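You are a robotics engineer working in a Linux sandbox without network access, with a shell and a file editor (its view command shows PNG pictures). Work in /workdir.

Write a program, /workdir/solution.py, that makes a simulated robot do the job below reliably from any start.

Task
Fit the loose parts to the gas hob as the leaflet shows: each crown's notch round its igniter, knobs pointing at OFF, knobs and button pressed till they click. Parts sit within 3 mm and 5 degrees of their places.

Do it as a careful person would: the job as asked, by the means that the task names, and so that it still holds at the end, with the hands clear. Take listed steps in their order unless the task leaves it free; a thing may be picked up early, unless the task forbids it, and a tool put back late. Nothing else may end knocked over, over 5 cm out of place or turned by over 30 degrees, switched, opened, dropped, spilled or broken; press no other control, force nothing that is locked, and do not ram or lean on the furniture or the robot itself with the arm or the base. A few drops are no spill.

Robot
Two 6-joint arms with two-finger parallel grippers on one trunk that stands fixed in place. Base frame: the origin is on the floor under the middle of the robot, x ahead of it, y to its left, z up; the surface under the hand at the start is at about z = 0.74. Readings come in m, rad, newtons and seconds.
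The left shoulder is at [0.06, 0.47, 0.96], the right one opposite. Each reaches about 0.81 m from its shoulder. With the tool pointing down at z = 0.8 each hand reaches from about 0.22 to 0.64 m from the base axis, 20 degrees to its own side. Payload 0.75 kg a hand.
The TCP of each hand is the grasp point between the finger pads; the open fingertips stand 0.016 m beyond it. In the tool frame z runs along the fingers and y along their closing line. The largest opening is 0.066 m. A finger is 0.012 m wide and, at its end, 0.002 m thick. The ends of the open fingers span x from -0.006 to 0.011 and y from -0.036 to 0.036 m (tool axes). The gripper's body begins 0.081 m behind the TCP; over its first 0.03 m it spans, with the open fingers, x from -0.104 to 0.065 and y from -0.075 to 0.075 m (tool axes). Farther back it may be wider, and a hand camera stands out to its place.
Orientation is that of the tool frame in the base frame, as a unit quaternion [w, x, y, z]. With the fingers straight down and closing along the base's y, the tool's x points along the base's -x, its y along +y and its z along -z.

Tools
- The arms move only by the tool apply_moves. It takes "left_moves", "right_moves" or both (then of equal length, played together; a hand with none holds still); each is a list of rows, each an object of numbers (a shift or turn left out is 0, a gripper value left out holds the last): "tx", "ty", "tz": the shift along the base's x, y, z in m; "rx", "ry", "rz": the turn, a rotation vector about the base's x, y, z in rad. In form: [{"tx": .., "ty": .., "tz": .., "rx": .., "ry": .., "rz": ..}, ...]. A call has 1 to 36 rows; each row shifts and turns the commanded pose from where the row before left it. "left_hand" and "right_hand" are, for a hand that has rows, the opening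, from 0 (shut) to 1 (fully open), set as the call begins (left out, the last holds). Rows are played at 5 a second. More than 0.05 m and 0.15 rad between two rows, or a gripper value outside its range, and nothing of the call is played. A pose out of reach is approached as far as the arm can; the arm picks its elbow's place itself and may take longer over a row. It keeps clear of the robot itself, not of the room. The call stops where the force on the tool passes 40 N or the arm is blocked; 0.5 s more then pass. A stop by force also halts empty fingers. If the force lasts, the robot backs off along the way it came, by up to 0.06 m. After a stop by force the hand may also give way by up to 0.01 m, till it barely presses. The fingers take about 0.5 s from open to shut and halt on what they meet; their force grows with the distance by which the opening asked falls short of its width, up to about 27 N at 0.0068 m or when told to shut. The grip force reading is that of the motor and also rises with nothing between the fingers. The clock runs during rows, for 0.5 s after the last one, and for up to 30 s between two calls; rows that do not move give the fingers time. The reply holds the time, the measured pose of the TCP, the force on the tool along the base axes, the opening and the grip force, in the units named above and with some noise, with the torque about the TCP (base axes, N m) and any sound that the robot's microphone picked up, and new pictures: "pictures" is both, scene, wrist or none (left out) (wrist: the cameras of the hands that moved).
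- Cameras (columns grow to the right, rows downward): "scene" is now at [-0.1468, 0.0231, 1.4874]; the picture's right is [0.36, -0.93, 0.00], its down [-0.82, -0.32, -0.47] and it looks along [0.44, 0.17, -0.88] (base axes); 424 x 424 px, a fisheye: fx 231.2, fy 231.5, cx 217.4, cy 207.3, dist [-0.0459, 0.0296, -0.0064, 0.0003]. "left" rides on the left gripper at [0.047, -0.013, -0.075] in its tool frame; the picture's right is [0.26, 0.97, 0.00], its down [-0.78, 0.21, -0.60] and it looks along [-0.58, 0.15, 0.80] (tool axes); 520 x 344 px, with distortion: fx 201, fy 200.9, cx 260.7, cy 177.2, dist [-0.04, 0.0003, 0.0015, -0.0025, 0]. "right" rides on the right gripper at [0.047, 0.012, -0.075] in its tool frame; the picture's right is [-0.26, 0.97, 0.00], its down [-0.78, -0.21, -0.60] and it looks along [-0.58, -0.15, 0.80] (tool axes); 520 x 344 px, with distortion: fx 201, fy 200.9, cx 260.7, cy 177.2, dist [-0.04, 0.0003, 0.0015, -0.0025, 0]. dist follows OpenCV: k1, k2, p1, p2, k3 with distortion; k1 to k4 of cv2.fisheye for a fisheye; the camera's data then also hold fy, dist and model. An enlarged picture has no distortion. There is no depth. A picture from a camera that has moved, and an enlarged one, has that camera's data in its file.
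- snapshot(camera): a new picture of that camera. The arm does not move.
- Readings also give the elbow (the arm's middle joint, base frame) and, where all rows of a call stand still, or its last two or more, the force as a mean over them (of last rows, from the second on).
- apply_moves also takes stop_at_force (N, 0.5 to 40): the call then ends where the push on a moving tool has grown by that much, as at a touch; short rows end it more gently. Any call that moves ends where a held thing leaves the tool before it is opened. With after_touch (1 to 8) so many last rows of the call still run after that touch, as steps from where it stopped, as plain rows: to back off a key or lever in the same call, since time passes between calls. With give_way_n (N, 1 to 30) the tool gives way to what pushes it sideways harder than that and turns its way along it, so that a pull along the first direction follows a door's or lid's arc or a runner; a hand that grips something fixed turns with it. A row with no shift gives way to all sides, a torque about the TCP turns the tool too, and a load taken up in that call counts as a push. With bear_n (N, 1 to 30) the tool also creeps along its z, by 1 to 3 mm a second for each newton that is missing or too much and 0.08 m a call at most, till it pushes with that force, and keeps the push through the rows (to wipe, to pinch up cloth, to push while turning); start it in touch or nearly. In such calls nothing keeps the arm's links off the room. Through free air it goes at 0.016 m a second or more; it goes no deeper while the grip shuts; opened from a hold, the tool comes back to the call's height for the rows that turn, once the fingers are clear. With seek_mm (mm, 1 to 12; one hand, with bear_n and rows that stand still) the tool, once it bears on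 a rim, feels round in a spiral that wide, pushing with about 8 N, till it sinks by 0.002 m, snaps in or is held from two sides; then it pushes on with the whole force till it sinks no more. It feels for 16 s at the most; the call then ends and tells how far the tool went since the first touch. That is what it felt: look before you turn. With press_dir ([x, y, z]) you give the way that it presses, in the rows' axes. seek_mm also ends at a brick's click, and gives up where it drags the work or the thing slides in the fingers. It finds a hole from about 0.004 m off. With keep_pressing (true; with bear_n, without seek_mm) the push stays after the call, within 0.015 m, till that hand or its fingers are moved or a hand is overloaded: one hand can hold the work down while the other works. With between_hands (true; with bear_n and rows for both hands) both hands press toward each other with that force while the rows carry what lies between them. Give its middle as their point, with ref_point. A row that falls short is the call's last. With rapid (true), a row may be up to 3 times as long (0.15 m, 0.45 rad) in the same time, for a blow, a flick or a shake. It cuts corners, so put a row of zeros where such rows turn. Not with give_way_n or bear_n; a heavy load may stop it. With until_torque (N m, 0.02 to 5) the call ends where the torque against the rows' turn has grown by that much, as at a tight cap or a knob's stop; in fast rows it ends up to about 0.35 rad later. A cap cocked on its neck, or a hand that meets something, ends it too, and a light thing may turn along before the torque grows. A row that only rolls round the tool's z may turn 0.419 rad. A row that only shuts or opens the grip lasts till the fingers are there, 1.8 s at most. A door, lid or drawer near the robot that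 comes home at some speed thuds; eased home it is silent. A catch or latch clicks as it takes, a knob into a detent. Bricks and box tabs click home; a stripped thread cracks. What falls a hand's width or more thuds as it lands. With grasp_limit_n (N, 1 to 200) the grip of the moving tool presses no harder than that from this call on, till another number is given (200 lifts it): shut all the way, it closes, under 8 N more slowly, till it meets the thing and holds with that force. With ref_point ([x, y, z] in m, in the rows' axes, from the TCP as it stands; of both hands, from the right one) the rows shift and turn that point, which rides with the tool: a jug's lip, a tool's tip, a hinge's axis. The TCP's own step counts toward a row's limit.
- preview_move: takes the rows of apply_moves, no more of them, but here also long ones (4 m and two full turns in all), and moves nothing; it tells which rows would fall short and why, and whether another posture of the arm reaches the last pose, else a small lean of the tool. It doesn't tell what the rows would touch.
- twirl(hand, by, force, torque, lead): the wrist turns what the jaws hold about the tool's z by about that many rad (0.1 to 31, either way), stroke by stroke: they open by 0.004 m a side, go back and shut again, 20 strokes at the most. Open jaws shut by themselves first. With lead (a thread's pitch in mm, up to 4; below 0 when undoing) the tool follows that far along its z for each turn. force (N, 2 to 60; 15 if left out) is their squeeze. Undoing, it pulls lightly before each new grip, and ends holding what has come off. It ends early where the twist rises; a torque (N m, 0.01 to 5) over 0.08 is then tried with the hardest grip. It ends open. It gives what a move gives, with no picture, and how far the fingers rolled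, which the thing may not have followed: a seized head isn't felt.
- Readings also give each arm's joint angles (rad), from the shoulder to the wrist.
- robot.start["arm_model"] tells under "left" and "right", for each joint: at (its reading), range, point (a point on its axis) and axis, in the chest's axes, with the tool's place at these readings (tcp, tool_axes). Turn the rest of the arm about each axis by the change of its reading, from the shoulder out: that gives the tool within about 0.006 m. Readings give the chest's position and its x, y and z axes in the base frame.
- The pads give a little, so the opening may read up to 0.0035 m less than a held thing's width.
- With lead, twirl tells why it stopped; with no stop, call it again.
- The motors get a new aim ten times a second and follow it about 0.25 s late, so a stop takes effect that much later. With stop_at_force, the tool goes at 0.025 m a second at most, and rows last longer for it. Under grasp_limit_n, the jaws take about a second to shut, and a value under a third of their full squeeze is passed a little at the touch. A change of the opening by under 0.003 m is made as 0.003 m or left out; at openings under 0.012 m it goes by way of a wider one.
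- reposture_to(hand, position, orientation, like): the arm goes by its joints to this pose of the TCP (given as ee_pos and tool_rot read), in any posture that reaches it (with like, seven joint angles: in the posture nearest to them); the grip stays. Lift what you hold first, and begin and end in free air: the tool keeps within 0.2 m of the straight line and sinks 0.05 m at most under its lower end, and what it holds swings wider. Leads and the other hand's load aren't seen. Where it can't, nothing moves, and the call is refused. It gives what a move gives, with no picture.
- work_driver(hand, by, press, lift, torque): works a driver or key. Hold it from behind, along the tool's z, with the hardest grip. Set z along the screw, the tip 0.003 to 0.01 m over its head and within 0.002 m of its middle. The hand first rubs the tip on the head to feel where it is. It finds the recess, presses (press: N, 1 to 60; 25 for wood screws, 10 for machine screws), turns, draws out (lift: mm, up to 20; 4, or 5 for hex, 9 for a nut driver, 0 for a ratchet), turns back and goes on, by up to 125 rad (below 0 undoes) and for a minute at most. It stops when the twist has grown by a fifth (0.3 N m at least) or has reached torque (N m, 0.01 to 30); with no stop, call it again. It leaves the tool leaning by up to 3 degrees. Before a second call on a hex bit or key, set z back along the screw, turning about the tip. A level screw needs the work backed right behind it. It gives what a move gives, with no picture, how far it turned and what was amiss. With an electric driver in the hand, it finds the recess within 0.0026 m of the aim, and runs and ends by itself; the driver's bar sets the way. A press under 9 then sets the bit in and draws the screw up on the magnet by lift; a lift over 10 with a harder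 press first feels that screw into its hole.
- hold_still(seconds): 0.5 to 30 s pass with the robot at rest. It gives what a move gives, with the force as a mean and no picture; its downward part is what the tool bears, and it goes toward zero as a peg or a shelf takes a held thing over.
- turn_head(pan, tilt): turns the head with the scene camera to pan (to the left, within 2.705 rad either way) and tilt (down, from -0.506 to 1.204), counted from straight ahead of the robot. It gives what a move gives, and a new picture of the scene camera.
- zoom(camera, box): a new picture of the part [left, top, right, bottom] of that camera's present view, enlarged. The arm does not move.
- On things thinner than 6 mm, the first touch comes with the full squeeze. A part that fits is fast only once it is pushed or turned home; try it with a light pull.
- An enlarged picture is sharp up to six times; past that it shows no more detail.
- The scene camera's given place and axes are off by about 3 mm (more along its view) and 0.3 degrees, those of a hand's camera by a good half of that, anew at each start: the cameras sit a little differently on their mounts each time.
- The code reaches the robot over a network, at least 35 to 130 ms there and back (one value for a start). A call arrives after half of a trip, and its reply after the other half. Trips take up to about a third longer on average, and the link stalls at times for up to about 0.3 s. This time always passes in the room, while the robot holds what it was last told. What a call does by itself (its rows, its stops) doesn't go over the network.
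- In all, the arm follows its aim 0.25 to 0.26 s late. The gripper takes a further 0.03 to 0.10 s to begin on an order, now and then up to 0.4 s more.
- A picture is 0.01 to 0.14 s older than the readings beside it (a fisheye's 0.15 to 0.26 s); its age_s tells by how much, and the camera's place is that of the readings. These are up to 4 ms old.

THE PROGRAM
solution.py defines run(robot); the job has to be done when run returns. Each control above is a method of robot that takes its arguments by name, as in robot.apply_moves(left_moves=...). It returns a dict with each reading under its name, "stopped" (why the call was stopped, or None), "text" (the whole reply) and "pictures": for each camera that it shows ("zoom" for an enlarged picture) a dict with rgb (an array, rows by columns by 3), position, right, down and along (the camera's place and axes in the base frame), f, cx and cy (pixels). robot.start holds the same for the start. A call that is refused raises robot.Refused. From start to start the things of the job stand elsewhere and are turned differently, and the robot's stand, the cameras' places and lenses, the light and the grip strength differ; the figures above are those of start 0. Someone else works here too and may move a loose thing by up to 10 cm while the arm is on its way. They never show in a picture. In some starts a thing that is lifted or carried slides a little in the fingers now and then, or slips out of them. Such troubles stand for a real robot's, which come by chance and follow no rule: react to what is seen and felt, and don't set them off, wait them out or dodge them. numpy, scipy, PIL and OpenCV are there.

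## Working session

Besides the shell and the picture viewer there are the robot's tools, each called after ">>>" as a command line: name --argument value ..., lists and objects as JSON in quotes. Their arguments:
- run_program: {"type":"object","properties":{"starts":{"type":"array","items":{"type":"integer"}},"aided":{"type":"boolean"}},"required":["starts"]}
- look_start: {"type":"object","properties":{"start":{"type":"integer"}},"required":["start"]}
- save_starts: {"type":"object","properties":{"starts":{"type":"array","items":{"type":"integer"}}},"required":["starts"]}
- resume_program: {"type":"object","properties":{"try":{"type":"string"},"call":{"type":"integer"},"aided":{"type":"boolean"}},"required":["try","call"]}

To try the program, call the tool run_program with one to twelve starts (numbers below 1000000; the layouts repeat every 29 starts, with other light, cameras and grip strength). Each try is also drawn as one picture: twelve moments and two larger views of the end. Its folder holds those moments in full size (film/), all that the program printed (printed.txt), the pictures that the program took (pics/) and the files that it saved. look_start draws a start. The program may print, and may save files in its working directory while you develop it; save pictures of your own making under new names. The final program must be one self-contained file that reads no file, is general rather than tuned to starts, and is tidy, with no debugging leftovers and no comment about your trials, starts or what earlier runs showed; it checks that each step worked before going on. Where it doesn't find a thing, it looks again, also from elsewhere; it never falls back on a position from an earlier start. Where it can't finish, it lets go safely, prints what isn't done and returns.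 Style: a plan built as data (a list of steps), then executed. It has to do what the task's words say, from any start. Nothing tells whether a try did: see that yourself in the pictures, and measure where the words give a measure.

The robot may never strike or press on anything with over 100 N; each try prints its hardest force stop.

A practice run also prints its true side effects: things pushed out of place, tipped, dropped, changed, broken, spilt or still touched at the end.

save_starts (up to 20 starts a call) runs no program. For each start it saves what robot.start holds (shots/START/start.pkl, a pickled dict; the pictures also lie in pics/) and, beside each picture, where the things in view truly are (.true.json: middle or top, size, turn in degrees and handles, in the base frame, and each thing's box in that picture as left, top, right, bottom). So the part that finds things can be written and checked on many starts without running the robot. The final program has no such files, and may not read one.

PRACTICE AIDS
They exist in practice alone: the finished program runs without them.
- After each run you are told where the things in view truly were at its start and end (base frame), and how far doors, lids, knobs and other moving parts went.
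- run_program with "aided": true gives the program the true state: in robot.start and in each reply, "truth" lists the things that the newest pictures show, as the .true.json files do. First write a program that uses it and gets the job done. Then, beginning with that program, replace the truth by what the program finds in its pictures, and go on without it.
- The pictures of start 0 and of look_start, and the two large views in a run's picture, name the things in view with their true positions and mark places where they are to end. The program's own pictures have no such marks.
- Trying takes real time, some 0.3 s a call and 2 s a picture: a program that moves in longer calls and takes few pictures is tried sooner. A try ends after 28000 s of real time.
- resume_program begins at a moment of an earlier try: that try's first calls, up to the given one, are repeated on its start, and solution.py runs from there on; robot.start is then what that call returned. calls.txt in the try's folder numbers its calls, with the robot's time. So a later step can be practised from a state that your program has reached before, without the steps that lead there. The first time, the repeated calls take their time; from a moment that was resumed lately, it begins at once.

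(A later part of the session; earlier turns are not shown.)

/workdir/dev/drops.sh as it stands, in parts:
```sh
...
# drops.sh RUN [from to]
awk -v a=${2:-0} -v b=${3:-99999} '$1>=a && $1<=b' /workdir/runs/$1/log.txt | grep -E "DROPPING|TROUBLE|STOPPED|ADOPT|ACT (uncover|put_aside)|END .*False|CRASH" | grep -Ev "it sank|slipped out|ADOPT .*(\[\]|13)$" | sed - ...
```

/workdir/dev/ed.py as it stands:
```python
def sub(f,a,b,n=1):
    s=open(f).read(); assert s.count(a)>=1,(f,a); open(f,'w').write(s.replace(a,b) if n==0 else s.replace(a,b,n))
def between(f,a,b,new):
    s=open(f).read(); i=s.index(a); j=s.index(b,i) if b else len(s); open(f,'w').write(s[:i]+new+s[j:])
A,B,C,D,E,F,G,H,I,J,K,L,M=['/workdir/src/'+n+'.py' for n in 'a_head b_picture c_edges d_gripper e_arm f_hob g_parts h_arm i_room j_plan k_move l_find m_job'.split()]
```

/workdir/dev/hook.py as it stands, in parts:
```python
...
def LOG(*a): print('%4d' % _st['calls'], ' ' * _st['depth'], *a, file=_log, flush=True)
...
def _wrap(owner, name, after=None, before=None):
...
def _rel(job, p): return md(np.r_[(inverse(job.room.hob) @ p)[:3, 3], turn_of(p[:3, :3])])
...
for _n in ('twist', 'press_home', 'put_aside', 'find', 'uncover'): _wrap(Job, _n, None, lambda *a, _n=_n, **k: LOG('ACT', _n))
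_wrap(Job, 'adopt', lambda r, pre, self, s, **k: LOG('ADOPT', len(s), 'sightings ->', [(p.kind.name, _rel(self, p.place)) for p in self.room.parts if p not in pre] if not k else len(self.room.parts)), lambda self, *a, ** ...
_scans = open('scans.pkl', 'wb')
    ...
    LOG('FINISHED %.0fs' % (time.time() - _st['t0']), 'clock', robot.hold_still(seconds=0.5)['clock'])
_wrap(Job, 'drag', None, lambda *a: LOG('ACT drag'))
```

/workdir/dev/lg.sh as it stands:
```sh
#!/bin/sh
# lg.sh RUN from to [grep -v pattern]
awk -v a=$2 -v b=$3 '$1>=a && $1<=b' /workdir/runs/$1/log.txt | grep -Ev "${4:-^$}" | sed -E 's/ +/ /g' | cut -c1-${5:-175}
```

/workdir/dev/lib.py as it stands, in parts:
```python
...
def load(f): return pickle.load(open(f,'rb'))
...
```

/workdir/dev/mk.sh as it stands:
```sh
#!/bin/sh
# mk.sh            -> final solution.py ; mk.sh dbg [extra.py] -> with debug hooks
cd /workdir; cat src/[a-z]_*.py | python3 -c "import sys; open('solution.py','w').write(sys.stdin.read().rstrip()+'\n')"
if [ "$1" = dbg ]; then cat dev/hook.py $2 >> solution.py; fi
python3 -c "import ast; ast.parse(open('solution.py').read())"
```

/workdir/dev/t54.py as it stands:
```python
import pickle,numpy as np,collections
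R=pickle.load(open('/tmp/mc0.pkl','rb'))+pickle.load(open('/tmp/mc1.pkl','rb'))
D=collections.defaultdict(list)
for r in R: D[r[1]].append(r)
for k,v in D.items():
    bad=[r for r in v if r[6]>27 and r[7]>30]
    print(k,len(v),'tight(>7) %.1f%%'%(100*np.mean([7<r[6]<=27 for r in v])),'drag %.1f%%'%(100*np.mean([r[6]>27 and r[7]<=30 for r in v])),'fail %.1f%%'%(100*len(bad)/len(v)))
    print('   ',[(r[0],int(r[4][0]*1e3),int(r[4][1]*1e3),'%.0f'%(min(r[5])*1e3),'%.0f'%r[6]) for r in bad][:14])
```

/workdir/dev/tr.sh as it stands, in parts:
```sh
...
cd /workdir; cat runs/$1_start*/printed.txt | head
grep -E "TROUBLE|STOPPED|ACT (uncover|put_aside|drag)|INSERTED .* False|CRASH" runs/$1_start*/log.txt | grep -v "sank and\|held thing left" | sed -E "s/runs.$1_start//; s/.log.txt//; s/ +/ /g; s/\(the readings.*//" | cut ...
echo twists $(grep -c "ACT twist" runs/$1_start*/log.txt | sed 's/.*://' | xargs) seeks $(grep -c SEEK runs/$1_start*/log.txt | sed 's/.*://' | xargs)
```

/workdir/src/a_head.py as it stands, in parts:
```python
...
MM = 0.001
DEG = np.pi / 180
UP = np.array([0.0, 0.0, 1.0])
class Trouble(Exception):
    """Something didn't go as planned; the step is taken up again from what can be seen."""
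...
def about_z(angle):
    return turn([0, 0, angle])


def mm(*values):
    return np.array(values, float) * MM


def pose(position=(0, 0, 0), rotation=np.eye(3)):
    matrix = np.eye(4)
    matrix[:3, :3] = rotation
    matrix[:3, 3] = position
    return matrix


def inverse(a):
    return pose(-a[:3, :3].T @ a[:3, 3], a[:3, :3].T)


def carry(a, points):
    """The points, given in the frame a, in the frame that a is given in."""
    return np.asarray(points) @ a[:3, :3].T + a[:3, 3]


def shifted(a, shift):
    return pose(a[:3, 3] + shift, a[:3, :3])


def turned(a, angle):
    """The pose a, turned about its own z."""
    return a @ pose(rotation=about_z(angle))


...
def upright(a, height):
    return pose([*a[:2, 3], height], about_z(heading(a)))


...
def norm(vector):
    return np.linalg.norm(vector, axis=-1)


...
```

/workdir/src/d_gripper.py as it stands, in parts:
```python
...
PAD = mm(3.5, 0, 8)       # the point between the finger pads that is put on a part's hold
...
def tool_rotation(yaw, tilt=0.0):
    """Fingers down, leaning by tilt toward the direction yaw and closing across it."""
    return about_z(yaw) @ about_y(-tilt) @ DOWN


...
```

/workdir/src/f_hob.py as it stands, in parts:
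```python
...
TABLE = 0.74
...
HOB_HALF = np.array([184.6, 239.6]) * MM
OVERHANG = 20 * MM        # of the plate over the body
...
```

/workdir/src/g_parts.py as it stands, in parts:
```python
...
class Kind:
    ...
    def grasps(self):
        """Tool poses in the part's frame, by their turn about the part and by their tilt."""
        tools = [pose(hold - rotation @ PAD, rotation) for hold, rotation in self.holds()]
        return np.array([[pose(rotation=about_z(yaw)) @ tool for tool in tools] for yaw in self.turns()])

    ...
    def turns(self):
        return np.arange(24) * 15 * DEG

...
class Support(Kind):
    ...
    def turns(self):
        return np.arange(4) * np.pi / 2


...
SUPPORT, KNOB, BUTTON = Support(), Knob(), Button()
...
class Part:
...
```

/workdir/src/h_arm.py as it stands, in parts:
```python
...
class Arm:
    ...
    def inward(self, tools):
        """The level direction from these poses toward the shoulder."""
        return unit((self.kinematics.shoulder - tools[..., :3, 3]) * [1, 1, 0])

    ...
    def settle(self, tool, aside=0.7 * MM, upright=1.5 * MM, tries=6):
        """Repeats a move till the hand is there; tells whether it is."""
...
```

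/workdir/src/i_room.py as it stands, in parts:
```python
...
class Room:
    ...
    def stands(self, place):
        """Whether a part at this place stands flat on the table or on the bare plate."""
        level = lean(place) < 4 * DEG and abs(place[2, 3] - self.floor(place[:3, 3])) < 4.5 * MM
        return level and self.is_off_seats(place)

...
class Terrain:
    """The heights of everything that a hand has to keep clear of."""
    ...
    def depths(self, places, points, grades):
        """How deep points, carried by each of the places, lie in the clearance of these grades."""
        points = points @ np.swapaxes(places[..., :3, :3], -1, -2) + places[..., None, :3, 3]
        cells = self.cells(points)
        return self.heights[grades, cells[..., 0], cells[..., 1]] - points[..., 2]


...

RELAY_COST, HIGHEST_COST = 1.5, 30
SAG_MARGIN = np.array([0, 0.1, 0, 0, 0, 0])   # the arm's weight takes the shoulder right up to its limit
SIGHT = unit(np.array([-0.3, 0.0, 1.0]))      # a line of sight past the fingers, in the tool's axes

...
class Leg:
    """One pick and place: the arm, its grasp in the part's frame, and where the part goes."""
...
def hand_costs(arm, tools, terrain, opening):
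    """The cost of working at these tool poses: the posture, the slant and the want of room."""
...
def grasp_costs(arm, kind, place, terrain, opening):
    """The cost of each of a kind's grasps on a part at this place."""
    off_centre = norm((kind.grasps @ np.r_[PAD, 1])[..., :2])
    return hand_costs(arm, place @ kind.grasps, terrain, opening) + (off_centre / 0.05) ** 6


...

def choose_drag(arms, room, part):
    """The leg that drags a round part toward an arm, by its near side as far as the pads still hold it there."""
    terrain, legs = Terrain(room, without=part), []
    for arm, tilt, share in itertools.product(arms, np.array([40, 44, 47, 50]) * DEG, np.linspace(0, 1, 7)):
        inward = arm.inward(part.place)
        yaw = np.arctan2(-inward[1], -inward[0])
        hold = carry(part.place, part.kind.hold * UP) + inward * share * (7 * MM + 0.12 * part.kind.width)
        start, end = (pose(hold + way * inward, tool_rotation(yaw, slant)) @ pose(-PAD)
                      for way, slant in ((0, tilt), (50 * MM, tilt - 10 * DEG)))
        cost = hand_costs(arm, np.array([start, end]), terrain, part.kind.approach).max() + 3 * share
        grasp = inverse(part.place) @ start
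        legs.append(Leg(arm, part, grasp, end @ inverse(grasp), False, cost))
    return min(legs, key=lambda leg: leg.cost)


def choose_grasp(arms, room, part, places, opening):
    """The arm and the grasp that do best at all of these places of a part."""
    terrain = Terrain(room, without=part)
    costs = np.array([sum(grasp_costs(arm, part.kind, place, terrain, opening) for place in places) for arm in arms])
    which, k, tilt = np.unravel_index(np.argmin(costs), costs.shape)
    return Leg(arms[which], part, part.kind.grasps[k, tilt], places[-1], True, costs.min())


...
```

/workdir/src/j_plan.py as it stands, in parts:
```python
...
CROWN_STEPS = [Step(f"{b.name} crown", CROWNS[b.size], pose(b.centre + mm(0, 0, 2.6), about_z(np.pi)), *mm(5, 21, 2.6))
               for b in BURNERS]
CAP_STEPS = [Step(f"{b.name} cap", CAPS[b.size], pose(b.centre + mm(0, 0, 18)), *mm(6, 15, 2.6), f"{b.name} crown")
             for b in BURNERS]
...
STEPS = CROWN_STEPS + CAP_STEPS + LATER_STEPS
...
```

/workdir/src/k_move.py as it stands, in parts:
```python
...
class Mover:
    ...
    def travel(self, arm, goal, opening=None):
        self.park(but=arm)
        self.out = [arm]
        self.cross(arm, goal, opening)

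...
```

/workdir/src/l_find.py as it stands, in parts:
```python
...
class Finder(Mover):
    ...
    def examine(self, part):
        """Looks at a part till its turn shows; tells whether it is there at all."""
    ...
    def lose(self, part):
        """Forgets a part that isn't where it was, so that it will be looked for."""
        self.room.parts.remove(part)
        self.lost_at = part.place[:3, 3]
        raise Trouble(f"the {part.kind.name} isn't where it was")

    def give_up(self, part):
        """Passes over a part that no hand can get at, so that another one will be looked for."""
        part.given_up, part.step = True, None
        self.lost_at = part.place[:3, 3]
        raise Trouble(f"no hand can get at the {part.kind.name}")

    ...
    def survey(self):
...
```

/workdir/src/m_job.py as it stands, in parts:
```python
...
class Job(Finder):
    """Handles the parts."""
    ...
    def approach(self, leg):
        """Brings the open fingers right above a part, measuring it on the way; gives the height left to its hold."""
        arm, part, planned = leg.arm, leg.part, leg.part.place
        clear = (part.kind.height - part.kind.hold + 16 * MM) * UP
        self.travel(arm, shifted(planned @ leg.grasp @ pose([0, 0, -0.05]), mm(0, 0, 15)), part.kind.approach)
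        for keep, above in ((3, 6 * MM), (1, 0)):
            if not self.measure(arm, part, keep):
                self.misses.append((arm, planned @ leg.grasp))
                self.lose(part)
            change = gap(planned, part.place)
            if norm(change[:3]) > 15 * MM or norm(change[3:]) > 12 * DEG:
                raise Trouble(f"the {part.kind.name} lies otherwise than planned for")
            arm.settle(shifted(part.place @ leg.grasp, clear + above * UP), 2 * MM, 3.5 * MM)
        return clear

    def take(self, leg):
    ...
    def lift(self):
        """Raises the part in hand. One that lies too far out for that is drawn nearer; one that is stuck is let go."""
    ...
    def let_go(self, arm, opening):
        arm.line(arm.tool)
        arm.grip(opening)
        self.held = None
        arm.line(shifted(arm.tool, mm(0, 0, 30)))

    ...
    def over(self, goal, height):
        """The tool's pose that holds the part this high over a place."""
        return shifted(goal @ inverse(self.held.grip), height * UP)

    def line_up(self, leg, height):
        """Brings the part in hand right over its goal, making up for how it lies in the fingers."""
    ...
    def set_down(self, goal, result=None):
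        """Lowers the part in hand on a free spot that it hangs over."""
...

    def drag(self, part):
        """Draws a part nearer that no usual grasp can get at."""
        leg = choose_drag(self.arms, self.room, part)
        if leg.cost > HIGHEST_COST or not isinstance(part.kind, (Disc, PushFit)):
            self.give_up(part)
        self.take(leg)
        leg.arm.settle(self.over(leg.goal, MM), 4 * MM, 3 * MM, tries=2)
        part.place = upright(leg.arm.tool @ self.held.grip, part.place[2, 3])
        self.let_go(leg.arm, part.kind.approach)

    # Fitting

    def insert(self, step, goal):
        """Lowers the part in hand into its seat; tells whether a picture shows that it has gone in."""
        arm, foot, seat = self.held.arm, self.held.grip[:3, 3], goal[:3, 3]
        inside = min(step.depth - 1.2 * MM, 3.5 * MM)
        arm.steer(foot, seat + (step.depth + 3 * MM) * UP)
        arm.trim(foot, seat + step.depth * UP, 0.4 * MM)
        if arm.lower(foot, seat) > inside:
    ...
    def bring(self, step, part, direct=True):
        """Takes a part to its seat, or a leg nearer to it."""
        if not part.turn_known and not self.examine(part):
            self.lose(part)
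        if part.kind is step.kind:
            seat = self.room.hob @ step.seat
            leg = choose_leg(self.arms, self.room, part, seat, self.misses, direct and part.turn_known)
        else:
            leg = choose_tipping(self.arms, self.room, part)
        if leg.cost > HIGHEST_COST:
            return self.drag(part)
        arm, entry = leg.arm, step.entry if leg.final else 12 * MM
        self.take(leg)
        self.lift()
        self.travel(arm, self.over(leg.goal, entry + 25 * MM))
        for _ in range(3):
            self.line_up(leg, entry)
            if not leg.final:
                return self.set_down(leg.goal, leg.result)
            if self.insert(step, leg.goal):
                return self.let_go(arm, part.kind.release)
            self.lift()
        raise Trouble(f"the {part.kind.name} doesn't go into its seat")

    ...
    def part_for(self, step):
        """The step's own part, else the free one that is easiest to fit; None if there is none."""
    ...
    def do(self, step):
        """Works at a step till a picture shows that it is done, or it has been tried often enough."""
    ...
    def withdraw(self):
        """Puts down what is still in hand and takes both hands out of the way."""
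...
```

```bash
cd /workdir; n=$(grep "ACT drag" runs/036_start89/log.txt | head -1 | awk '{print $1}'); sh dev/lg.sh 036_start89 $((n-22)) $((n+30)) 'fit |steer|settle|line|cross' 170; sed -n '/^def hand_points/,/^$/p;/^def tool_rotation/,/^$/p;/^TILTS/p;/^PAD/p;/^TIP/p' src/*.py; sed -n '/^def hand_points/,$p' src/d_gripper.py
```

```text
 288 HELD small cap slid [0.0 0.0 0.0 -0.0 0.0 -0.0] at [-87.6 60.2 822.6] yaw 60.1 tilt 0.2
 297 HELD small cap slid [-0.0 0.0 0.0 -0.0 -0.0 -0.0] at [-88.9 60.3 808.9] yaw 59.8 tilt 0.3
 297 INSERTED front cap True [-0.9 0.3 -0.6 -0.2 0.3 -0.2]
 299 grip 60.0 -> 60.5 [-0.3 0.1 0.1 0.0 0.1 -0.1]
 303 MEASURE small cap True True at [-88.6 60.5 808.7] yaw 59.9 tilt 0.4
 303 CHECK front cap ok [-0.6 0.5 -0.8 0.4 0.0] 
 303 END front cap True 689s
 303 STEP front crown
 306 MEASURE small crown True True at [-89.5 60.1 800.0] yaw 179.6 tilt 0.0
 306 CHECK front crown ok [1.5 -0.1 0.4 0.0 -0.4] 
 306 END front crown True 693s
 306 STEP rear right crown
 309 MEASURE medium crown True True at [86.1 -134.9 799.4] yaw -179.8 tilt 0.0
 309 CHECK rear right crown ok [1.9 -0.1 -0.2 0.0 0.2] 
 309 END rear right crown True 700s
 309 STEP rear right cap
 309 ACT drag
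 309 LEG right medium cap from [240.5 -508.2 -46.3 0.3 0.3 -0.0] to [195.7 -534.1 -46.1 -4.7 9.0 -0.0] relay cost 9.8 tilt 47 q [ 0.54 1.2 0.79 -0.04 0.36 -0.05]
 312 MEASURE medium cap True True at [241.4 -507.9 746.0] yaw 0.2 tilt 0.0
 317 MEASURE medium cap True True at [240.9 -507.9 746.0] yaw 0.2 tilt 0.0
 326 grip 0.0 -> 60.7 [0.1 0.3 -0.2 0.2 0.0 -0.5]
 329 grip 66.0 -> 65.9 [-1.6 -1.5 -1.4 -0.7 0.7 -0.0]
 330 LEG right medium cap from [196.0 -531.9 -45.5 0.0 0.0 0.4] to [-129.0 -360.0 -45.5 0.0 0.0 75.0] relay cost 4.3 tilt 32 q [ 0.54 1.08 0.91 -0.04 0.62 -0.06]
 332 MEASURE medium cap True True at [195.7 -532.9 746.0] yaw 0.6 tilt 0.0
 335 MEASURE medium cap True True at [196.3 -532.9 746.0] yaw 0.6 tilt 0.0
PAD = mm(3.5, 0, 8)       # the point between the finger pads that is put on a part's hold
TIP = mm(3.8, 0, 15.4)    # the middle of the shut fingers' end
TILTS = np.array([-30, -20, -10, 0, 8, 16, 24, 32, 40, 47]) * DEG
TIP_FRONT = np.array([8.6, -0.1, 15.4]) * MM
TIP_BACK = np.array([-1.0, -0.1, 15.4]) * MM
TIP_OUTER = np.array([8.6, 2.3, 15.4]) * MM
def tool_rotation(yaw, tilt=0.0):
    """Fingers down, leaning by tilt toward the direction yaw and closing across it."""
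    return about_z(yaw) @ about_y(-tilt) @ DOWN

def hand_points(opening):
    """Points that outline the hand in the tool frame, and the grade of clearance that each needs."""
    finger = []
    for z in (15.4, 11, 6, 0, -7, -15, -24, -34, -45, -57, -68):
        back = 15.4 - z
        across = (-32, 32) if z < -40 else (-2 - 0.37 * back, 9 + 0.22 * back)
        finger.append(box(across, (0, min(2.3 + 0.43 * back, 30)), (z, z), 4)[::4])
    fingers = [on_finger(np.vstack(finger), side, opening) for side in (1, -1)]
    body = [box((-22, 22), (-75, 0), (-70, -95), 4), box((-22, 22), (0, 75), (-70, -95), 4),
            box((35, 66), (-25, 25), (-69, -91), 4), box((-115, -40), (-24, 24), (-88, -135), 4),
            box((-38, 38), (-38, 38), (-95, -230), 4)]
    points = np.vstack(fingers + body)
    return points, np.digitize(-points[:, 2], mm(5, 40))

def hand_points(opening):
    """Points that outline the hand in the tool frame, and the grade of clearance that each needs."""
    finger = []
    for z in (15.4, 11, 6, 0, -7, -15, -24, -34, -45, -57, -68):
        back = 15.4 - z
        across = (-32, 32) if z < -40 else (-2 - 0.37 * back, 9 + 0.22 * back)
        finger.append(box(across, (0, min(2.3 + 0.43 * back, 30)), (z, z), 4)[::4])
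    fingers = [on_finger(np.vstack(finger), side, opening) for side in (1, -1)]
    body = [box((-22, 22), (-75, 0), (-70, -95), 4), box((-22, 22), (0, 75), (-70, -95), 4),
            box((35, 66), (-25, 25), (-69, -91), 4), box((-115, -40), (-24, 24), (-88, -135), 4),
            box((-38, 38), (-38, 38), (-95, -230), 4)]
    points = np.vstack(fingers + body)
    return points, np.digitize(-points[:, 2], mm(5, 40))
```

```bash
cd /workdir; python3 - <<'EOF'
exec(open('dev/ed.py').read())
between(I, 'def choose_drag(', 'def choose_grasp(', '''def choose_drag(arms, room, part):
    """The leg that drags a round part nearer or into the open, by its near side as far as the pads still hold it."""
    terrain, legs = Terrain(room, without=part), []
    for arm, swing in itertools.product(arms, np.arange(-5, 6) * 15 * DEG):
        way = about_z(swing) @ arm.inward(part.place)
        yaw = np.arctan2(-way[1], -way[0])
        blocked = terrain.depths(shifted(part.place, DRAG * way), np.vstack(part.kind.blocks), 0).max() > 5 * MM
        for tilt, share in itertools.product(np.array([24, 32, 40, 44, 47, 50]) * DEG, np.linspace(0, 1, 7)):
            hold = carry(part.place, part.kind.hold * UP) + way * share * (7 * MM + 0.12 * part.kind.width)
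            start, end = (pose(hold + length * way, tool_rotation(yaw, slant)) @ pose(-PAD)
                          for length, slant in ((0, tilt), (DRAG, tilt - 10 * DEG)))
            cost = hand_costs(arm, np.array([start, end]), terrain, part.kind.approach).max()
            grasp = inverse(part.place) @ start
            legs.append(Leg(arm, part, grasp, end @ inverse(grasp), False, cost + 3 * share + abs(swing) + 8 * blocked))
    return min(legs, key=lambda leg: leg.cost)


''')
sub(I, "RELAY_COST, HIGHEST_COST = 1.5, 30\n", "RELAY_COST, HIGHEST_COST = 1.5, 30\nDRAG = 50 * MM\n")
sub(M, '"""Draws a part nearer that no usual grasp can get at."""', '"""Draws a part that no usual grasp can get at nearer, or out from under the plate\'s rim."""')
EOF
sed -n '/^def choose_drag/,/^def choose_grasp/p' src/i_room.py | tail -5; awk 'length>120' src/*.py
(timeout 570 python3 dev/t53.py 0 12 & timeout 570 python3 dev/t53.py 1 12; wait); python3 dev/t54.py; python3 - <<'EOF'
import pickle
R=pickle.load(open('/tmp/mc0.pkl','rb'))+pickle.load(open('/tmp/mc1.pkl','rb'))
print([(r[0],r[1],int(r[4][0]*1e3),int(r[4][1]*1e3),'%.0f'%(min(r[5])*1e3),'%.0f'%r[6],'%.0f'%r[7]) for r in R if r[6]>20 and min(r[5])<0.735 and r[1]!='pan support' and (abs(r[4][1])<0.275 or r[7]>30)])
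EOF
```

```text
            legs.append(Leg(arm, part, grasp, end @ inverse(grasp), False, cost + 3 * share + abs(swing) + 8 * blocked))
    return min(legs, key=lambda leg: leg.cost)


def choose_grasp(arms, room, part, places, opening):
medium crown 696 tight(>7) 3.9% drag 4.7% fail 4.7%
    [(4, 296, -320, '786', 'inf'), (4, 189, -251, '721', '49'), (4, 277, -373, '750', 'inf'), (4, 290, -371, '762', 'inf'), (4, 201, -243, '735', 'inf'), (6, 334, -330, '776', 'inf'), (6, 325, -222, '718', '131'), (6, 354, -312, '784', 'inf'), (6, 350, -317, '783', 'inf'), (6, 329, -306, '759', 'inf'), (6, 370, -233, '763', 'inf'), (8, 155, -293, '747', 'inf'), (8, 151, -295, '744', 'inf'), (8, 160, -289, '748', 'inf')]
medium cap 696 tight(>7) 1.0% drag 1.1% fail 4.0%
    [(2, 274, -464, '770', 'inf'), (2, 300, -555, '749', 'inf'), (2, 276, -457, '776', 'inf'), (2, 313, -515, '778', 'inf'), (4, 308, -429, '763', 'inf'), (10, 294, -385, '753', 'inf'), (12, 209, -416, '744', 'inf'), (12, 225, -442, '741', 'inf'), (24, 248, -392, '753', 'inf'), (24, 252, -411, '749', 'inf'), (24, 290, -365, '803', 'inf'), (24, 262, -421, '754', 'inf'), (24, 270, -393, '773', 'inf'), (24, 251, -316, '792', 'inf')]
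pan support 1032 tight(>7) 0.0% drag 0.0% fail 1.0%
    [(18, 131, 615, '748', 'inf'), (18, 102, 634, '743', 'inf'), (22, 268, 454, '737', 'inf'), (22, 277, 427, '737', 'inf'), (22, 271, 437, '734', 'inf'), (11, 307, 497, '810', 'inf'), (11, 288, 487, '789', 'inf'), (11, 289, 488, '790', 'inf'), (15, 234, 603, '767', 'inf'), (21, 229, 636, '799', 'inf')]
small crown 348 tight(>7) 0.0% drag 1.7% fail 0.3%
    [(3, 55, -252, '541', '33')]
small cap 348 tight(>7) 0.0% drag 0.9% fail 0.0%
    []
knob 1044 tight(>7) 0.0% drag 0.3% fail 0.1%
    [(6, 265, -376, '745', 'inf')]
spark button 336 tight(>7) 0.0% drag 1.5% fail 2.7%
    [(9, 210, -354, '752', 'inf'), (19, 191, -269, '721', '49'), (19, 274, -344, '781', 'inf'), (19, 217, -278, '748', 'inf'), (19, 212, -291, '752', 'inf'), (19, 190, -292, '734', 'inf'), (19, 228, -320, '756', 'inf'), (27, 274, -373, '765', 'inf'), (27, 246, -338, '761', 'inf')]
[(4, 'medium crown', 189, -251, '721', '49', '50'), (4, 'knob', -154, -251, '460', '46', '3'), (4, 'knob', -98, -250, '497', '48', '4'), (6, 'medium crown', 325, -222, '718', '131', '86'), (8, 'medium crown', 68, -262, '660', '31', '5'), (8, 'small crown', 21, -253, '619', '35', '4'), (10, 'medium crown', 140, -261, '693', '35', '4'), (16, 'medium crown', 196, -280, '702', '22', '46'), (16, 'small cap', -5, -249, '526', '46', '4'), (20, 'small crown', 32, -254, '656', '35', '5'), (22, 'medium crown', 123, -265, '716', '39', '4'), (22, 'medium crown', 95, -260, '698', '36', '4'), (24, 'medium crown', 76, -261, '683', '35', '3'), (24, 'medium crown', 129, -259, '725', '49', '38'), (24, 'medium crown', 148, -267, '734', 'inf', '5'), (24, 'small crown', 41, -255, '662', '35', '30'), (26, 'small cap', 131, -263, '671', '51', '5'), (26, 'small cap', 142, -265, '680', '54', '6'), (3,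 'small crown', 55, -252, '541', '33', '48'), (9, 'medium crown', 122, -261, '631', '26', '50'), (9, 'small crown', -36, -252, '507', '35', '2'), (13, 'medium crown', 134, -271, '717', '48', '56'), (13, 'medium crown', 111, -267, '697', '39', '6'), (13, 'small crown', 41, -259, '638', '28', '29'), (15, 'medium crown', 115, -261, '713', '46', '5'), (15, 'medium crown', 114, -267, '708', '35', '4'), (19, 'small crown', 10, -252, '575', '33', '3'), (19, 'spark button', 127, -260, '665', '47', '28'), (19, 'spark button', 191, -269, '721', '49', '70'), (19, 'spark button', 190, -292, '734', 'inf', '64'), (21, 'medium crown', 189, -290, '702', '22', '36'), (21, 'medium crown', 140, -265, '647', '28', '55'), (21, 'medium crown', 176, -275, '683', '23', '53'), (21, 'medium crown', 153, -275, '664', '26', '50'), (23, 'knob', -37, -251, '541', '46', '3')]
```

```bash
cd /workdir; python3 - <<'EOF'
exec(open('dev/ed.py').read())
between(M, '    def drag(self, part):', '    # Fitting', '''    def drag(self, part):
        """Draws a round part that is hard to get at nearer, or out from under the plate's rim; tells whether it did."""
        usual = choose_grasp(self.arms, self.room, part, [part.place], part.kind.approach)
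        if usual.cost < AWKWARD_COST or not (isinstance(part.kind, (Disc, PushFit)) and self.room.stands(part.place)):
            return False
        leg = choose_drag(self.arms, self.room, part)
        if leg.cost > min(usual.cost, HIGHEST_COST):
            return False
        self.take(leg)
        leg.arm.settle(self.over(leg.goal, MM), 4 * MM, 3 * MM, tries=2)
        part.place = upright(leg.arm.tool @ self.held.grip, part.place[2, 3])
        self.let_go(leg.arm, part.kind.approach)
        return True

''')
sub(M, '''            self.lose(part)
        if part.kind is step.kind:
''', '''            self.lose(part)
        if self.drag(part):
            return
        if part.kind is step.kind:
''')
sub(M, "            return self.drag(part)\n", "            self.give_up(part)\n")
sub(I, "RELAY_COST, HIGHEST_COST = 1.5, 30\n", "RELAY_COST, AWKWARD_COST, HIGHEST_COST = 1.5, 14, 30\n")
sub('dev/hook.py', "_wrap(Job, 'drag', None, lambda *a: LOG('ACT drag'))", "_wrap(globals(), 'choose_drag', lambda r, *a: LOG('ACT drag', 'cost %.1f' % r.cost))")
EOF
awk 'length>120' src/*.py; cat > dev/x_rim.py <<'EOF'


def _run(robot):
    job = Job(robot); job.survey(); room = job.room; arm = job.arms[1]; rng = np.random.default_rng(int(room.hob[0, 3] * 1e6) % 1000)
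    for step in (CROWN_STEPS[1], CROWN_STEPS[0], CAP_STEPS[1], CAP_STEPS[0], STEPS[-2], STEPS[-1]):
        try:
            part = job.part_for(step); kind = part.kind
            job.examine(part)
            best = None
            for x in rng.permutation(np.arange(-0.15, 0.15, 0.02)):
                p = carry(room.hob, [x, -(HOB_HALF[1] - OVERHANG + kind.radius + 0.005), 0]); p[2] = TABLE
                if kind is BUTTON: p[1] -= 0.006
                room.parts.remove(part); ghost = Part(kind, pose(p), True)
                leg = choose_drag([arm], room, ghost)
                near = upright(leg.goal, TABLE)
                free = all(norm((q[:3, 3] - o.place[:3, 3])[:2]) > kind.radius + o.kind.radius + 0.01 for o in room.parts for q in (near, ghost.place))
                room.parts.append(part)
                if leg.cost < 7 and free: best = (leg, ghost); break
            if not best: raise Trouble('no test spot')
            leg, ghost = best
            near = upright(leg.goal, TABLE); terrain = Terrain(room, without=part)
            pick = grasp_costs(arm, kind, part.place, terrain, kind.approach); there = grasp_costs(arm, kind, near, terrain, kind.release)
            tilt = np.argmin(pick.min(0) + there.min(0)); k = np.argmin(pick[:, tilt]); goal = turned(near, kind.turns()[np.argmin(there[:, tilt])] - kind.turns()[k])
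            LOG('RIM', kind.name, x, leg.cost, pick[k, tilt], there[:, tilt].min())
            if pick[k, tilt] + there[:, tilt].min() > 14: raise Trouble('no test way')
            l = Leg(arm, part, kind.grasps[k, tilt], goal, False, 5)
            job.take(l); job.lift(); job.travel(arm, job.over(goal, 37 * MM)); job.line_up(l, 12 * MM); job.set_down(goal)
            job.examine(part)
            end = leg.goal @ leg.grasp
            job.take(Leg(arm, part, inverse(part.place) @ shifted(end, part.place[:3, 3] - near[:3, 3]), goal, False, 5))
            arm.settle(shifted(ghost.place @ leg.grasp, mm(0, 0, 1)), 2 * MM, 2 * MM, tries=3)
            part.place = upright(arm.tool @ job.held.grip, TABLE)
            job.let_go(arm, kind.approach)
            LOG('RIM lies at', _rel(job, part.place))
            job.lose(part)
        except Trouble as e:
            LOG('RIM over')
        job.do(step)
    job.withdraw()
EOF
sh dev/mk.sh dbg dev/x_rim.py
```

```text
(no output)
```

>>> run_program --starts '[3,8,22,26]'

```text
start 3: the program ran to its end; ended at 895 s after 533 calls; force stops 0; side effects: none; picture: runs/040_start3/film.png
truly, at the start (base frame, m): medium burner crown middle [0.592, 0.098, 0.751], turned 164.0 degrees; medium burner cap middle [0.404, -0.025, 0.746], turned -2.0 degrees; pan support middle [0.341, 0.758, 0.763], turned -91.0 degrees; medium burner crown middle [0.287, 0.088, 0.751], turned -146.0 degrees; medium burner cap middle [0.573, -0.08, 0.746], turned -176.0 degrees; pan support middle [0.627, 0.753, 0.763], turned -113.0 degrees; small burner crown middle [0.489, 0.066, 0.751], turned -95.0 degrees; small burner cap middle [0.324, -0.022, 0.746], turned -75.0 degrees; pan support middle [0.45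, 0.979, 0.763], turned -172.0 degrees; hob knob middle [0.296, -0.131, 0.752], turned 44.0 degrees; hob knob middle [0.402, -0.131, 0.752], turned -125.0 degrees; hob knob middle [0.487, -0.017, 0.752], turned -145.0 degrees; spark button cap middle [0.52, -0.183, 0.748], turned 50.0 degrees; gas hob middle [0.44, 0.4, 0.773], turned -90.0 degrees; gas hob leaflet middle [0.765, 0.283, 0.873], turned -89.0 degrees
truly, at the end (base frame, m): medium burner crown middle [0.592, 0.098, 0.751], turned 164.0 degrees; medium burner cap middle [0.528, 0.546, 0.81], turned -139.0 degrees; pan support middle [0.341, 0.758, 0.763], turned -91.0 degrees; medium burner crown middle [0.527, 0.546, 0.798], turned -90.0 degrees; medium burner cap middle [0.573, -0.08, 0.746], turned -176.0 degrees; pan support middle [0.627, 0.753, 0.763], turned -113.0 degrees; small burner crown middle [0.351, 0.459, 0.798], turned -89.0 degrees; small burner cap middle [0.351, 0.459, 0.81], turned 30.0 degrees; pan support middle [0.45, 0.979, 0.763], turned -172.0 degrees; hob knob middle [0.302, 0.205, 0.801], turned -90.0 degrees; hob knob middle [0.402, -0.131, 0.752], turned -125.0 degrees; hob knob middle [0.487, -0.017, 0.752], turned -145.0 degrees; spark button cap middle [0.385, 0.205, 0.797], turned 95.0 degrees; gas hob middle [0.44, 0.4, 0.773], turned -90.0 degrees

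start 8: the program ran to its end; ended at 1072 s after 682 calls; force stops 0; side effects: none; picture: runs/040_start8/film.png
truly, at the start (base frame, m): medium burner crown middle [0.577, -0.031, 0.751], turned -36.0 degrees; medium burner cap middle [0.482, -0.131, 0.746], turned 178.0 degrees; pan support middle [0.369, 0.687, 0.763], turned 162.0 degrees; medium burner crown middle [0.361, -0.073, 0.751], turned 23.0 degrees; medium burner cap middle [0.617, -0.133, 0.746], turned 100.0 degrees; pan support middle [0.604, 0.656, 0.763], turned -108.0 degrees; small burner crown middle [0.468, -0.013, 0.751], turned -50.0 degrees; small burner cap middle [0.347, -0.311, 0.746], turned -120.0 degrees; pan support middle [0.541, 0.898, 0.763], turned -142.0 degrees; hob knob middle [0.344, -0.195, 0.752], turned -23.0 degrees; hob knob middle [0.5, -0.233, 0.752], turned -139.0 degrees; hob knob middle [0.633, -0.298, 0.752], turned -21.0 degrees; spark button cap middle [0.281, -0.139, 0.748], turned 179.0 degrees; gas hob middle [0.49, 0.3, 0.773], turned -90.0 degrees
truly, at the end (base frame, m): medium burner crown middle [0.577, -0.031, 0.751], turned -36.0 degrees; medium burner cap middle [0.576, 0.444, 0.81], turned 59.0 degrees; pan support middle [0.369, 0.687, 0.763], turned 162.0 degrees; medium burner crown middle [0.577, 0.444, 0.798], turned -90.0 degrees; medium burner cap middle [0.617, -0.133, 0.746], turned 100.0 degrees; pan support middle [0.604, 0.656, 0.763], turned -108.0 degrees; small burner crown middle [0.401, 0.36, 0.798], turned -90.0 degrees; small burner cap middle [0.402, 0.36, 0.81], turned 87.0 degrees; pan support middle [0.541, 0.898, 0.763], turned -142.0 degrees; hob knob middle [0.352, 0.105, 0.801], turned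 -88.0 degrees; hob knob middle [0.338, 0.056, 0.752], turned -120.0 degrees; hob knob middle [0.633, -0.298, 0.752], turned -21.0 degrees; spark button cap middle [0.435, 0.105, 0.797], turned -167.0 degrees; gas hob middle [0.49, 0.3, 0.773], turned -90.0 degrees

start 22: the program ran to its end; ended at 1467 s after 908 calls; force stops 1, the hardest at 46 N; side effects: none; picture: runs/040_start22/film.png
truly, at the start (base frame, m): medium burner crown middle [0.604, -0.082, 0.751], turned 178.0 degrees; medium burner cap middle [0.49, -0.367, 0.746], turned -99.0 degrees; pan support middle [0.42, 0.595, 0.763], turned -73.0 degrees; medium burner crown middle [0.337, -0.095, 0.751], turned 124.0 degrees; medium burner cap middle [0.638, -0.179, 0.746], turned -18.0 degrees; pan support middle [0.674, 0.658, 0.763], turned -112.0 degrees; small burner crown middle [0.471, -0.046, 0.751], turned -23.0 degrees; small burner cap middle [0.483, -0.136, 0.746], turned -160.0 degrees; pan support middle [0.462, 0.783, 0.763], turned 176.0 degrees; hob knob middle [0.371, -0.219, 0.752], turned 20.0 degrees; hob knob middle [0.387, -0.35, 0.752], turned -43.0 degrees; hob knob middle [0.542, -0.241, 0.752], turned -8.0 degrees; spark button cap middle [0.313, -0.205, 0.748], turned 105.0 degrees; gas hob middle [0.49, 0.25, 0.773], turned -90.0 degrees
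truly, at the end (base frame, m): medium burner cap middle [0.576, 0.395, 0.81], turned 49.0 degrees; pan support middle [0.42, 0.595, 0.763], turned -73.0 degrees; medium burner crown middle [0.52, -0.014, 0.751], turned 41.0 degrees; medium burner cap middle [0.638, -0.179, 0.746], turned -18.0 degrees; pan support middle [0.674, 0.658, 0.763], turned -112.0 degrees; small burner crown middle [0.402, 0.311, 0.798], turned -89.0 degrees; small burner cap middle [0.402, 0.311, 0.81], turned 95.0 degrees; pan support middle [0.462, 0.783, 0.763], turned 176.0 degrees; hob knob middle [0.356, 0.011, 0.752], turned 63.0 degrees; hob knob middle [0.352, 0.055, 0.801], turned -91.0 degrees; hob knob middle [0.542, -0.241, 0.752], turned -8.0 degrees; spark button cap middle [0.435, 0.055, 0.797], turned -153.0 degrees; gas hob middle [0.49, 0.25, 0.773], turned -90.0 degrees

start 26: the program ran to its end; ended at 1101 s after 695 calls; force stops 0; side effects: none; picture: runs/040_start26/film.png
truly, at the start (base frame, m): medium burner crown middle [0.63, -0.096, 0.751], turned -5.0 degrees; medium burner cap middle [0.625, -0.194, 0.746], turned 177.0 degrees; pan support middle [0.337, 0.64, 0.763], turned -94.0 degrees; medium burner crown middle [0.308, -0.014, 0.751], turned -142.0 degrees; medium burner cap middle [0.485, -0.114, 0.746], turned -58.0 degrees; pan support middle [0.531, 0.709, 0.763], turned 102.0 degrees; small burner crown middle [0.413, -0.006, 0.751], turned -74.0 degrees; small burner cap middle [0.513, 0.006, 0.746], turned 159.0 degrees; pan support middle [0.328, 0.837, 0.763], turned 168.0 degrees; hob knob middle [0.391, -0.22, 0.752], turned -109.0 degrees; hob knob middle [0.353, -0.121, 0.752], turned -27.0 degrees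; hob knob middle [0.474, -0.216, 0.752], turned 169.0 degrees; spark button cap middle [0.372, -0.269, 0.748], turned 98.0 degrees; gas hob middle [0.44, 0.3, 0.773], turned -90.0 degrees
truly, at the end (base frame, m): medium burner crown middle [0.63, -0.096, 0.751], turned -5.0 degrees; medium burner cap middle [0.527, 0.445, 0.81], turned -91.0 degrees; pan support middle [0.337, 0.64, 0.763], turned -94.0 degrees; medium burner crown middle [0.527, 0.445, 0.798], turned -90.0 degrees; medium burner cap middle [0.489, 0.044, 0.746], turned -13.0 degrees; pan support middle [0.531, 0.709, 0.763], turned 102.0 degrees; small burner crown middle [0.351, 0.36, 0.798], turned -90.0 degrees; small burner cap middle [0.35, 0.36, 0.81], turned -81.0 degrees; pan support middle [0.328, 0.837, 0.763], turned 168.0 degrees; hob knob middle [0.391, -0.22, 0.752], turned -109.0 degrees; hob knob middle [0.313, 0.056, 0.752], turned -76.0 degrees; hob knob middle [0.302, 0.105, 0.801], turned -89.0 degrees; spark button cap middle [0.385, 0.105, 0.797], turned 23.0 degrees; gas hob middle [0.44, 0.3, 0.773], turned -90.0 degrees
```

```bash
cd /workdir; for s in 3 8 22 26; do echo == $s; grep -E "RIM lies|TROUBLE|ACT drag|STOPPED|ADOPT.*\[\(|END|LEG .* cost ([6-9]|[1-9][0-9])\." runs/040_start$s/log.txt | grep -v "sank\|ADOPT.*13$" | sed -E "s/ +/ /g; s/\.[0-9]( |\])/\1/g; s/ to \[.*\] (relay|final)//; s/ q \[.*//; s/TROUBLE the/T/; s/isn.t where it was/lost/; s/sightings -> //; s/ -45 0 0 [-0-9]*//; s/\(the readings.*//" | cut -c1-100 | tr '\n' '|' | sed 's/| *[0-9]* RIM/\nRIM/g'; echo; done
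```

```text
== 3
 68 ADOPT 1 [('pan support', '[186 355]')]| 70 ACT drag cost 49.0| 70 ACT drag cost inf| 70 ACT drag cost 5.1| 90 T fingers missed the small crown| 131 END front crown True 234s| 133 ACT drag cost 5.4| 164 T medium crown lost| 169 ADOPT 1 [('medium crown', '[-63 -292]')]| 209 END rear left crown True 342s| 211 ACT drag cost 50.2| 211 ACT drag cost inf| 211 ACT drag cost 5.0| 228 T small cap has slid too far in the fingers| 277 END front cap True 431s| 279 ACT drag cost 2.4
RIM lies at [-135 -254]| 324 T medium cap lost| 329 ADOPT 1 [('medium cap', '[-135 -253]')]| 364 END rear left cap True 549s| 367 ACT drag cost inf| 367 ACT drag cost 55.8| 367 ACT drag cost 47.6| 367 ACT drag cost 48.2| 367 ACT drag cost inf| 367 ACT drag cost inf| 367 ACT drag cost 47.8| 367 ACT drag cost 59.2| 367 ACT drag cost 62.1| 367 ACT drag cost 48.2| 367 ACT drag cost 48.7| 367 ACT drag cost inf| 367 ACT drag cost inf| 367 ACT drag cost 48.5| 367 ACT drag cost inf| 367 TROUBLE no test spot| 442 END right knob True 661s| 445 ACT drag cost inf| 445 ACT drag cost 55.8| 445 ACT drag cost inf| 445 ACT drag cost 55.7| 445 ACT drag cost inf| 445 ACT drag cost 54.6| 445 ACT drag cost 56.3| 445 ACT drag cost 60.8| 445 ACT drag cost 59.7| 445 ACT drag cost 58.9| 445 ACT drag cost inf| 445 ACT drag cost inf| 445 ACT drag cost 53.0| 445 ACT drag cost inf| 445 ACT drag cost inf| 445 TROUBLE no test spot| 531 END spark button True 774s|
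== 8
 37 ACT drag cost 3.0
RIM lies at [-28 -255 -45 -0 -0 -150]| 84 T small crown lost| 89 ADOPT 3 [('small crown', '[-30 -259 -45 -0 -0 -152]')]| 149 END front crown True 229s| 152 ACT drag cost 1.4
RIM lies at [-70 -260 -45 -0 -0 -119]| 197 T medium crown lost| 202 ADOPT 1 [('medium crown', '[-73 -263 -45 -0 -0 -121]')]| 246 END rear left crown True 364s| 249 ACT drag cost 48.2| 249 ACT drag cost 4.0
RIM lies at [-49 -251]| 297 T small cap lost| 306 ADOPT 3 [('small cap', '[-49 -252]')]| 308 T small cap lost| 313 ADOPT 1 [('small cap', '[-138 -265]')]| 350 END front cap True 518s| 353 ACT drag cost 1.7
RIM lies at [-147 -255]| 403 T medium cap lost| 407 ADOPT 1 [('medium cap', '[-153 -255]')]| 455 END rear left cap True 638s| 458 ACT drag cost inf| 458 ACT drag cost 5.0
RIM lies at [-150 -241]| 501 T knob lost| 505 ADOPT 1 [('knob', '[-155 -245]')]| 596 END right knob True 810s| 599 ACT drag cost 61.6| 599 ACT drag cost 55.0| 599 ACT drag cost 37.0| 599 ACT drag cost 54.8| 599 ACT drag cost inf| 599 ACT drag cost 53.2| 599 ACT drag cost 56.3| 599 ACT drag cost inf| 599 ACT drag cost inf| 599 ACT drag cost 52.2| 599 ACT drag cost 53.6| 599 ACT drag cost 55.3| 599 ACT drag cost 56.9| 599 ACT drag cost 59.7| 599 ACT drag cost 52.7| 599 TROUBLE no test spot| 680 END spark button True 918s|
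== 22
 35 ACT drag cost 2.3
RIM lies at [10 -255 -45 -0 -0 -120]| 82 T small crown lost| 87 ADOPT 2 [('small crown', '[10 -253 -45 -0 -0 -119]')]| 153 END front crown True 247s| 156 ACT drag cost 2.3
RIM lies at [29 -264]| 201 T medium crown lost| 206 ADOPT 2 [('medium crown', '[32 -264]')]| 281 END rear left crown True 420s| 284 ACT drag cost 44.9| 284 ACT drag cost 45.5| 284 ACT drag cost 31.2| 284 ACT drag cost 3.0
RIM lies at [-150 -248]| 332 T small cap lost| 336 ADOPT 1 [('small cap', '[-151 -246]')]| 336 ACT drag cost 3.5| 395 END front cap True 547s| 398 ACT drag cost 1.7
RIM lies at [-131 -254]| 438 T medium cap lost| 442 ADOPT 1 [('medium cap', '[-132 -254]')]| 506 END rear left cap True 678s| 509 ACT drag cost 63.3| 509 ACT drag cost 48.3| 509 ACT drag cost 68.5| 509 ACT drag cost 50.6| 509 ACT drag cost 44.7| 509 ACT drag cost 5.0
RIM lies at [-131 -243]| 548 T knob lost| 562 ADOPT 3 [('knob', '[-133 -239]')]| 658 END right knob True 931s| 661 ACT drag cost 54.0| 661 ACT drag cost 50.0| 661 ACT drag cost 54.1| 661 ACT drag cost 37.6| 661 ACT drag cost 55.3| 661 ACT drag cost 60.4| 661 ACT drag cost 51.9| 661 ACT drag cost 36.6| 661 ACT drag cost 59.5| 661 ACT drag cost 61.1| 661 ACT drag cost 61.3| 661 ACT drag cost 54.0| 661 ACT drag cost 46.3| 661 ACT drag cost 61.6| 661 ACT drag cost 64.0| 661 TROUBLE no test spot| 744 T spark button lost| 749 ADOPT 2 [('toppled spark button', '[-69 -195 1 -14 -15 -44]')]| 782 T spark button lost| 786 ADOPT 2 [('toppled spark button', '[-131 -23 0 0 0 -0]')]| 846 T left arm didn't get through| 902 STOPPED apply_moves stopped in row 5 (left hand): the force on the tool passed its limit at 46 | 906 END spark button True 1318s|
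== 26
 34 ACT drag cost 2.5
RIM lies at [10 -255 -45 -0 -0 -164]| 79 T small crown lost| 84 ADOPT 2 [('small crown', '[10 -255 -45 -0 -0 -162]')]| 152 END front crown True 232s| 154 ACT drag cost 1.0
RIM lies at [-107 -261]| 200 T medium crown lost| 211 ADOPT 1 [('medium crown', '[-111 -260]')]| 306 END rear left crown True 472s| 308 ACT drag cost 3.7| 331 T small cap has slid too far in the fingers| 381 END front cap True 553s| 384 ACT drag cost 3.0
RIM lies at [49 -254]| 430 T medium cap lost| 435 ADOPT 2 [('medium cap', '[48 -254]')]| 465 T medium cap lost| 469 ADOPT 1 [('medium cap', '[-65 -353]')]| 509 END rear left cap True 698s| 512 ACT drag cost 5.4
RIM lies at [-129 -242]| 552 T knob lost| 556 ADOPT 1 [('knob', '[-127 -243]')]| 611 END right knob True 835s| 614 ACT drag cost 30.0| 614 ACT drag cost 51.9| 614 ACT drag cost 61.2| 614 ACT drag cost 37.0| 614 ACT drag cost 37.2| 614 ACT drag cost 49.4| 614 ACT drag cost 51.6| 614 ACT drag cost 52.3| 614 ACT drag cost 33.4| 614 ACT drag cost 24.4| 614 ACT drag cost 23.7| 614 ACT drag cost 33.1| 614 ACT drag cost 59.6| 614 ACT drag cost 53.6| 614 ACT drag cost 54.2| 614 TROUBLE no test spot| 693 END spark button True 945s|
```

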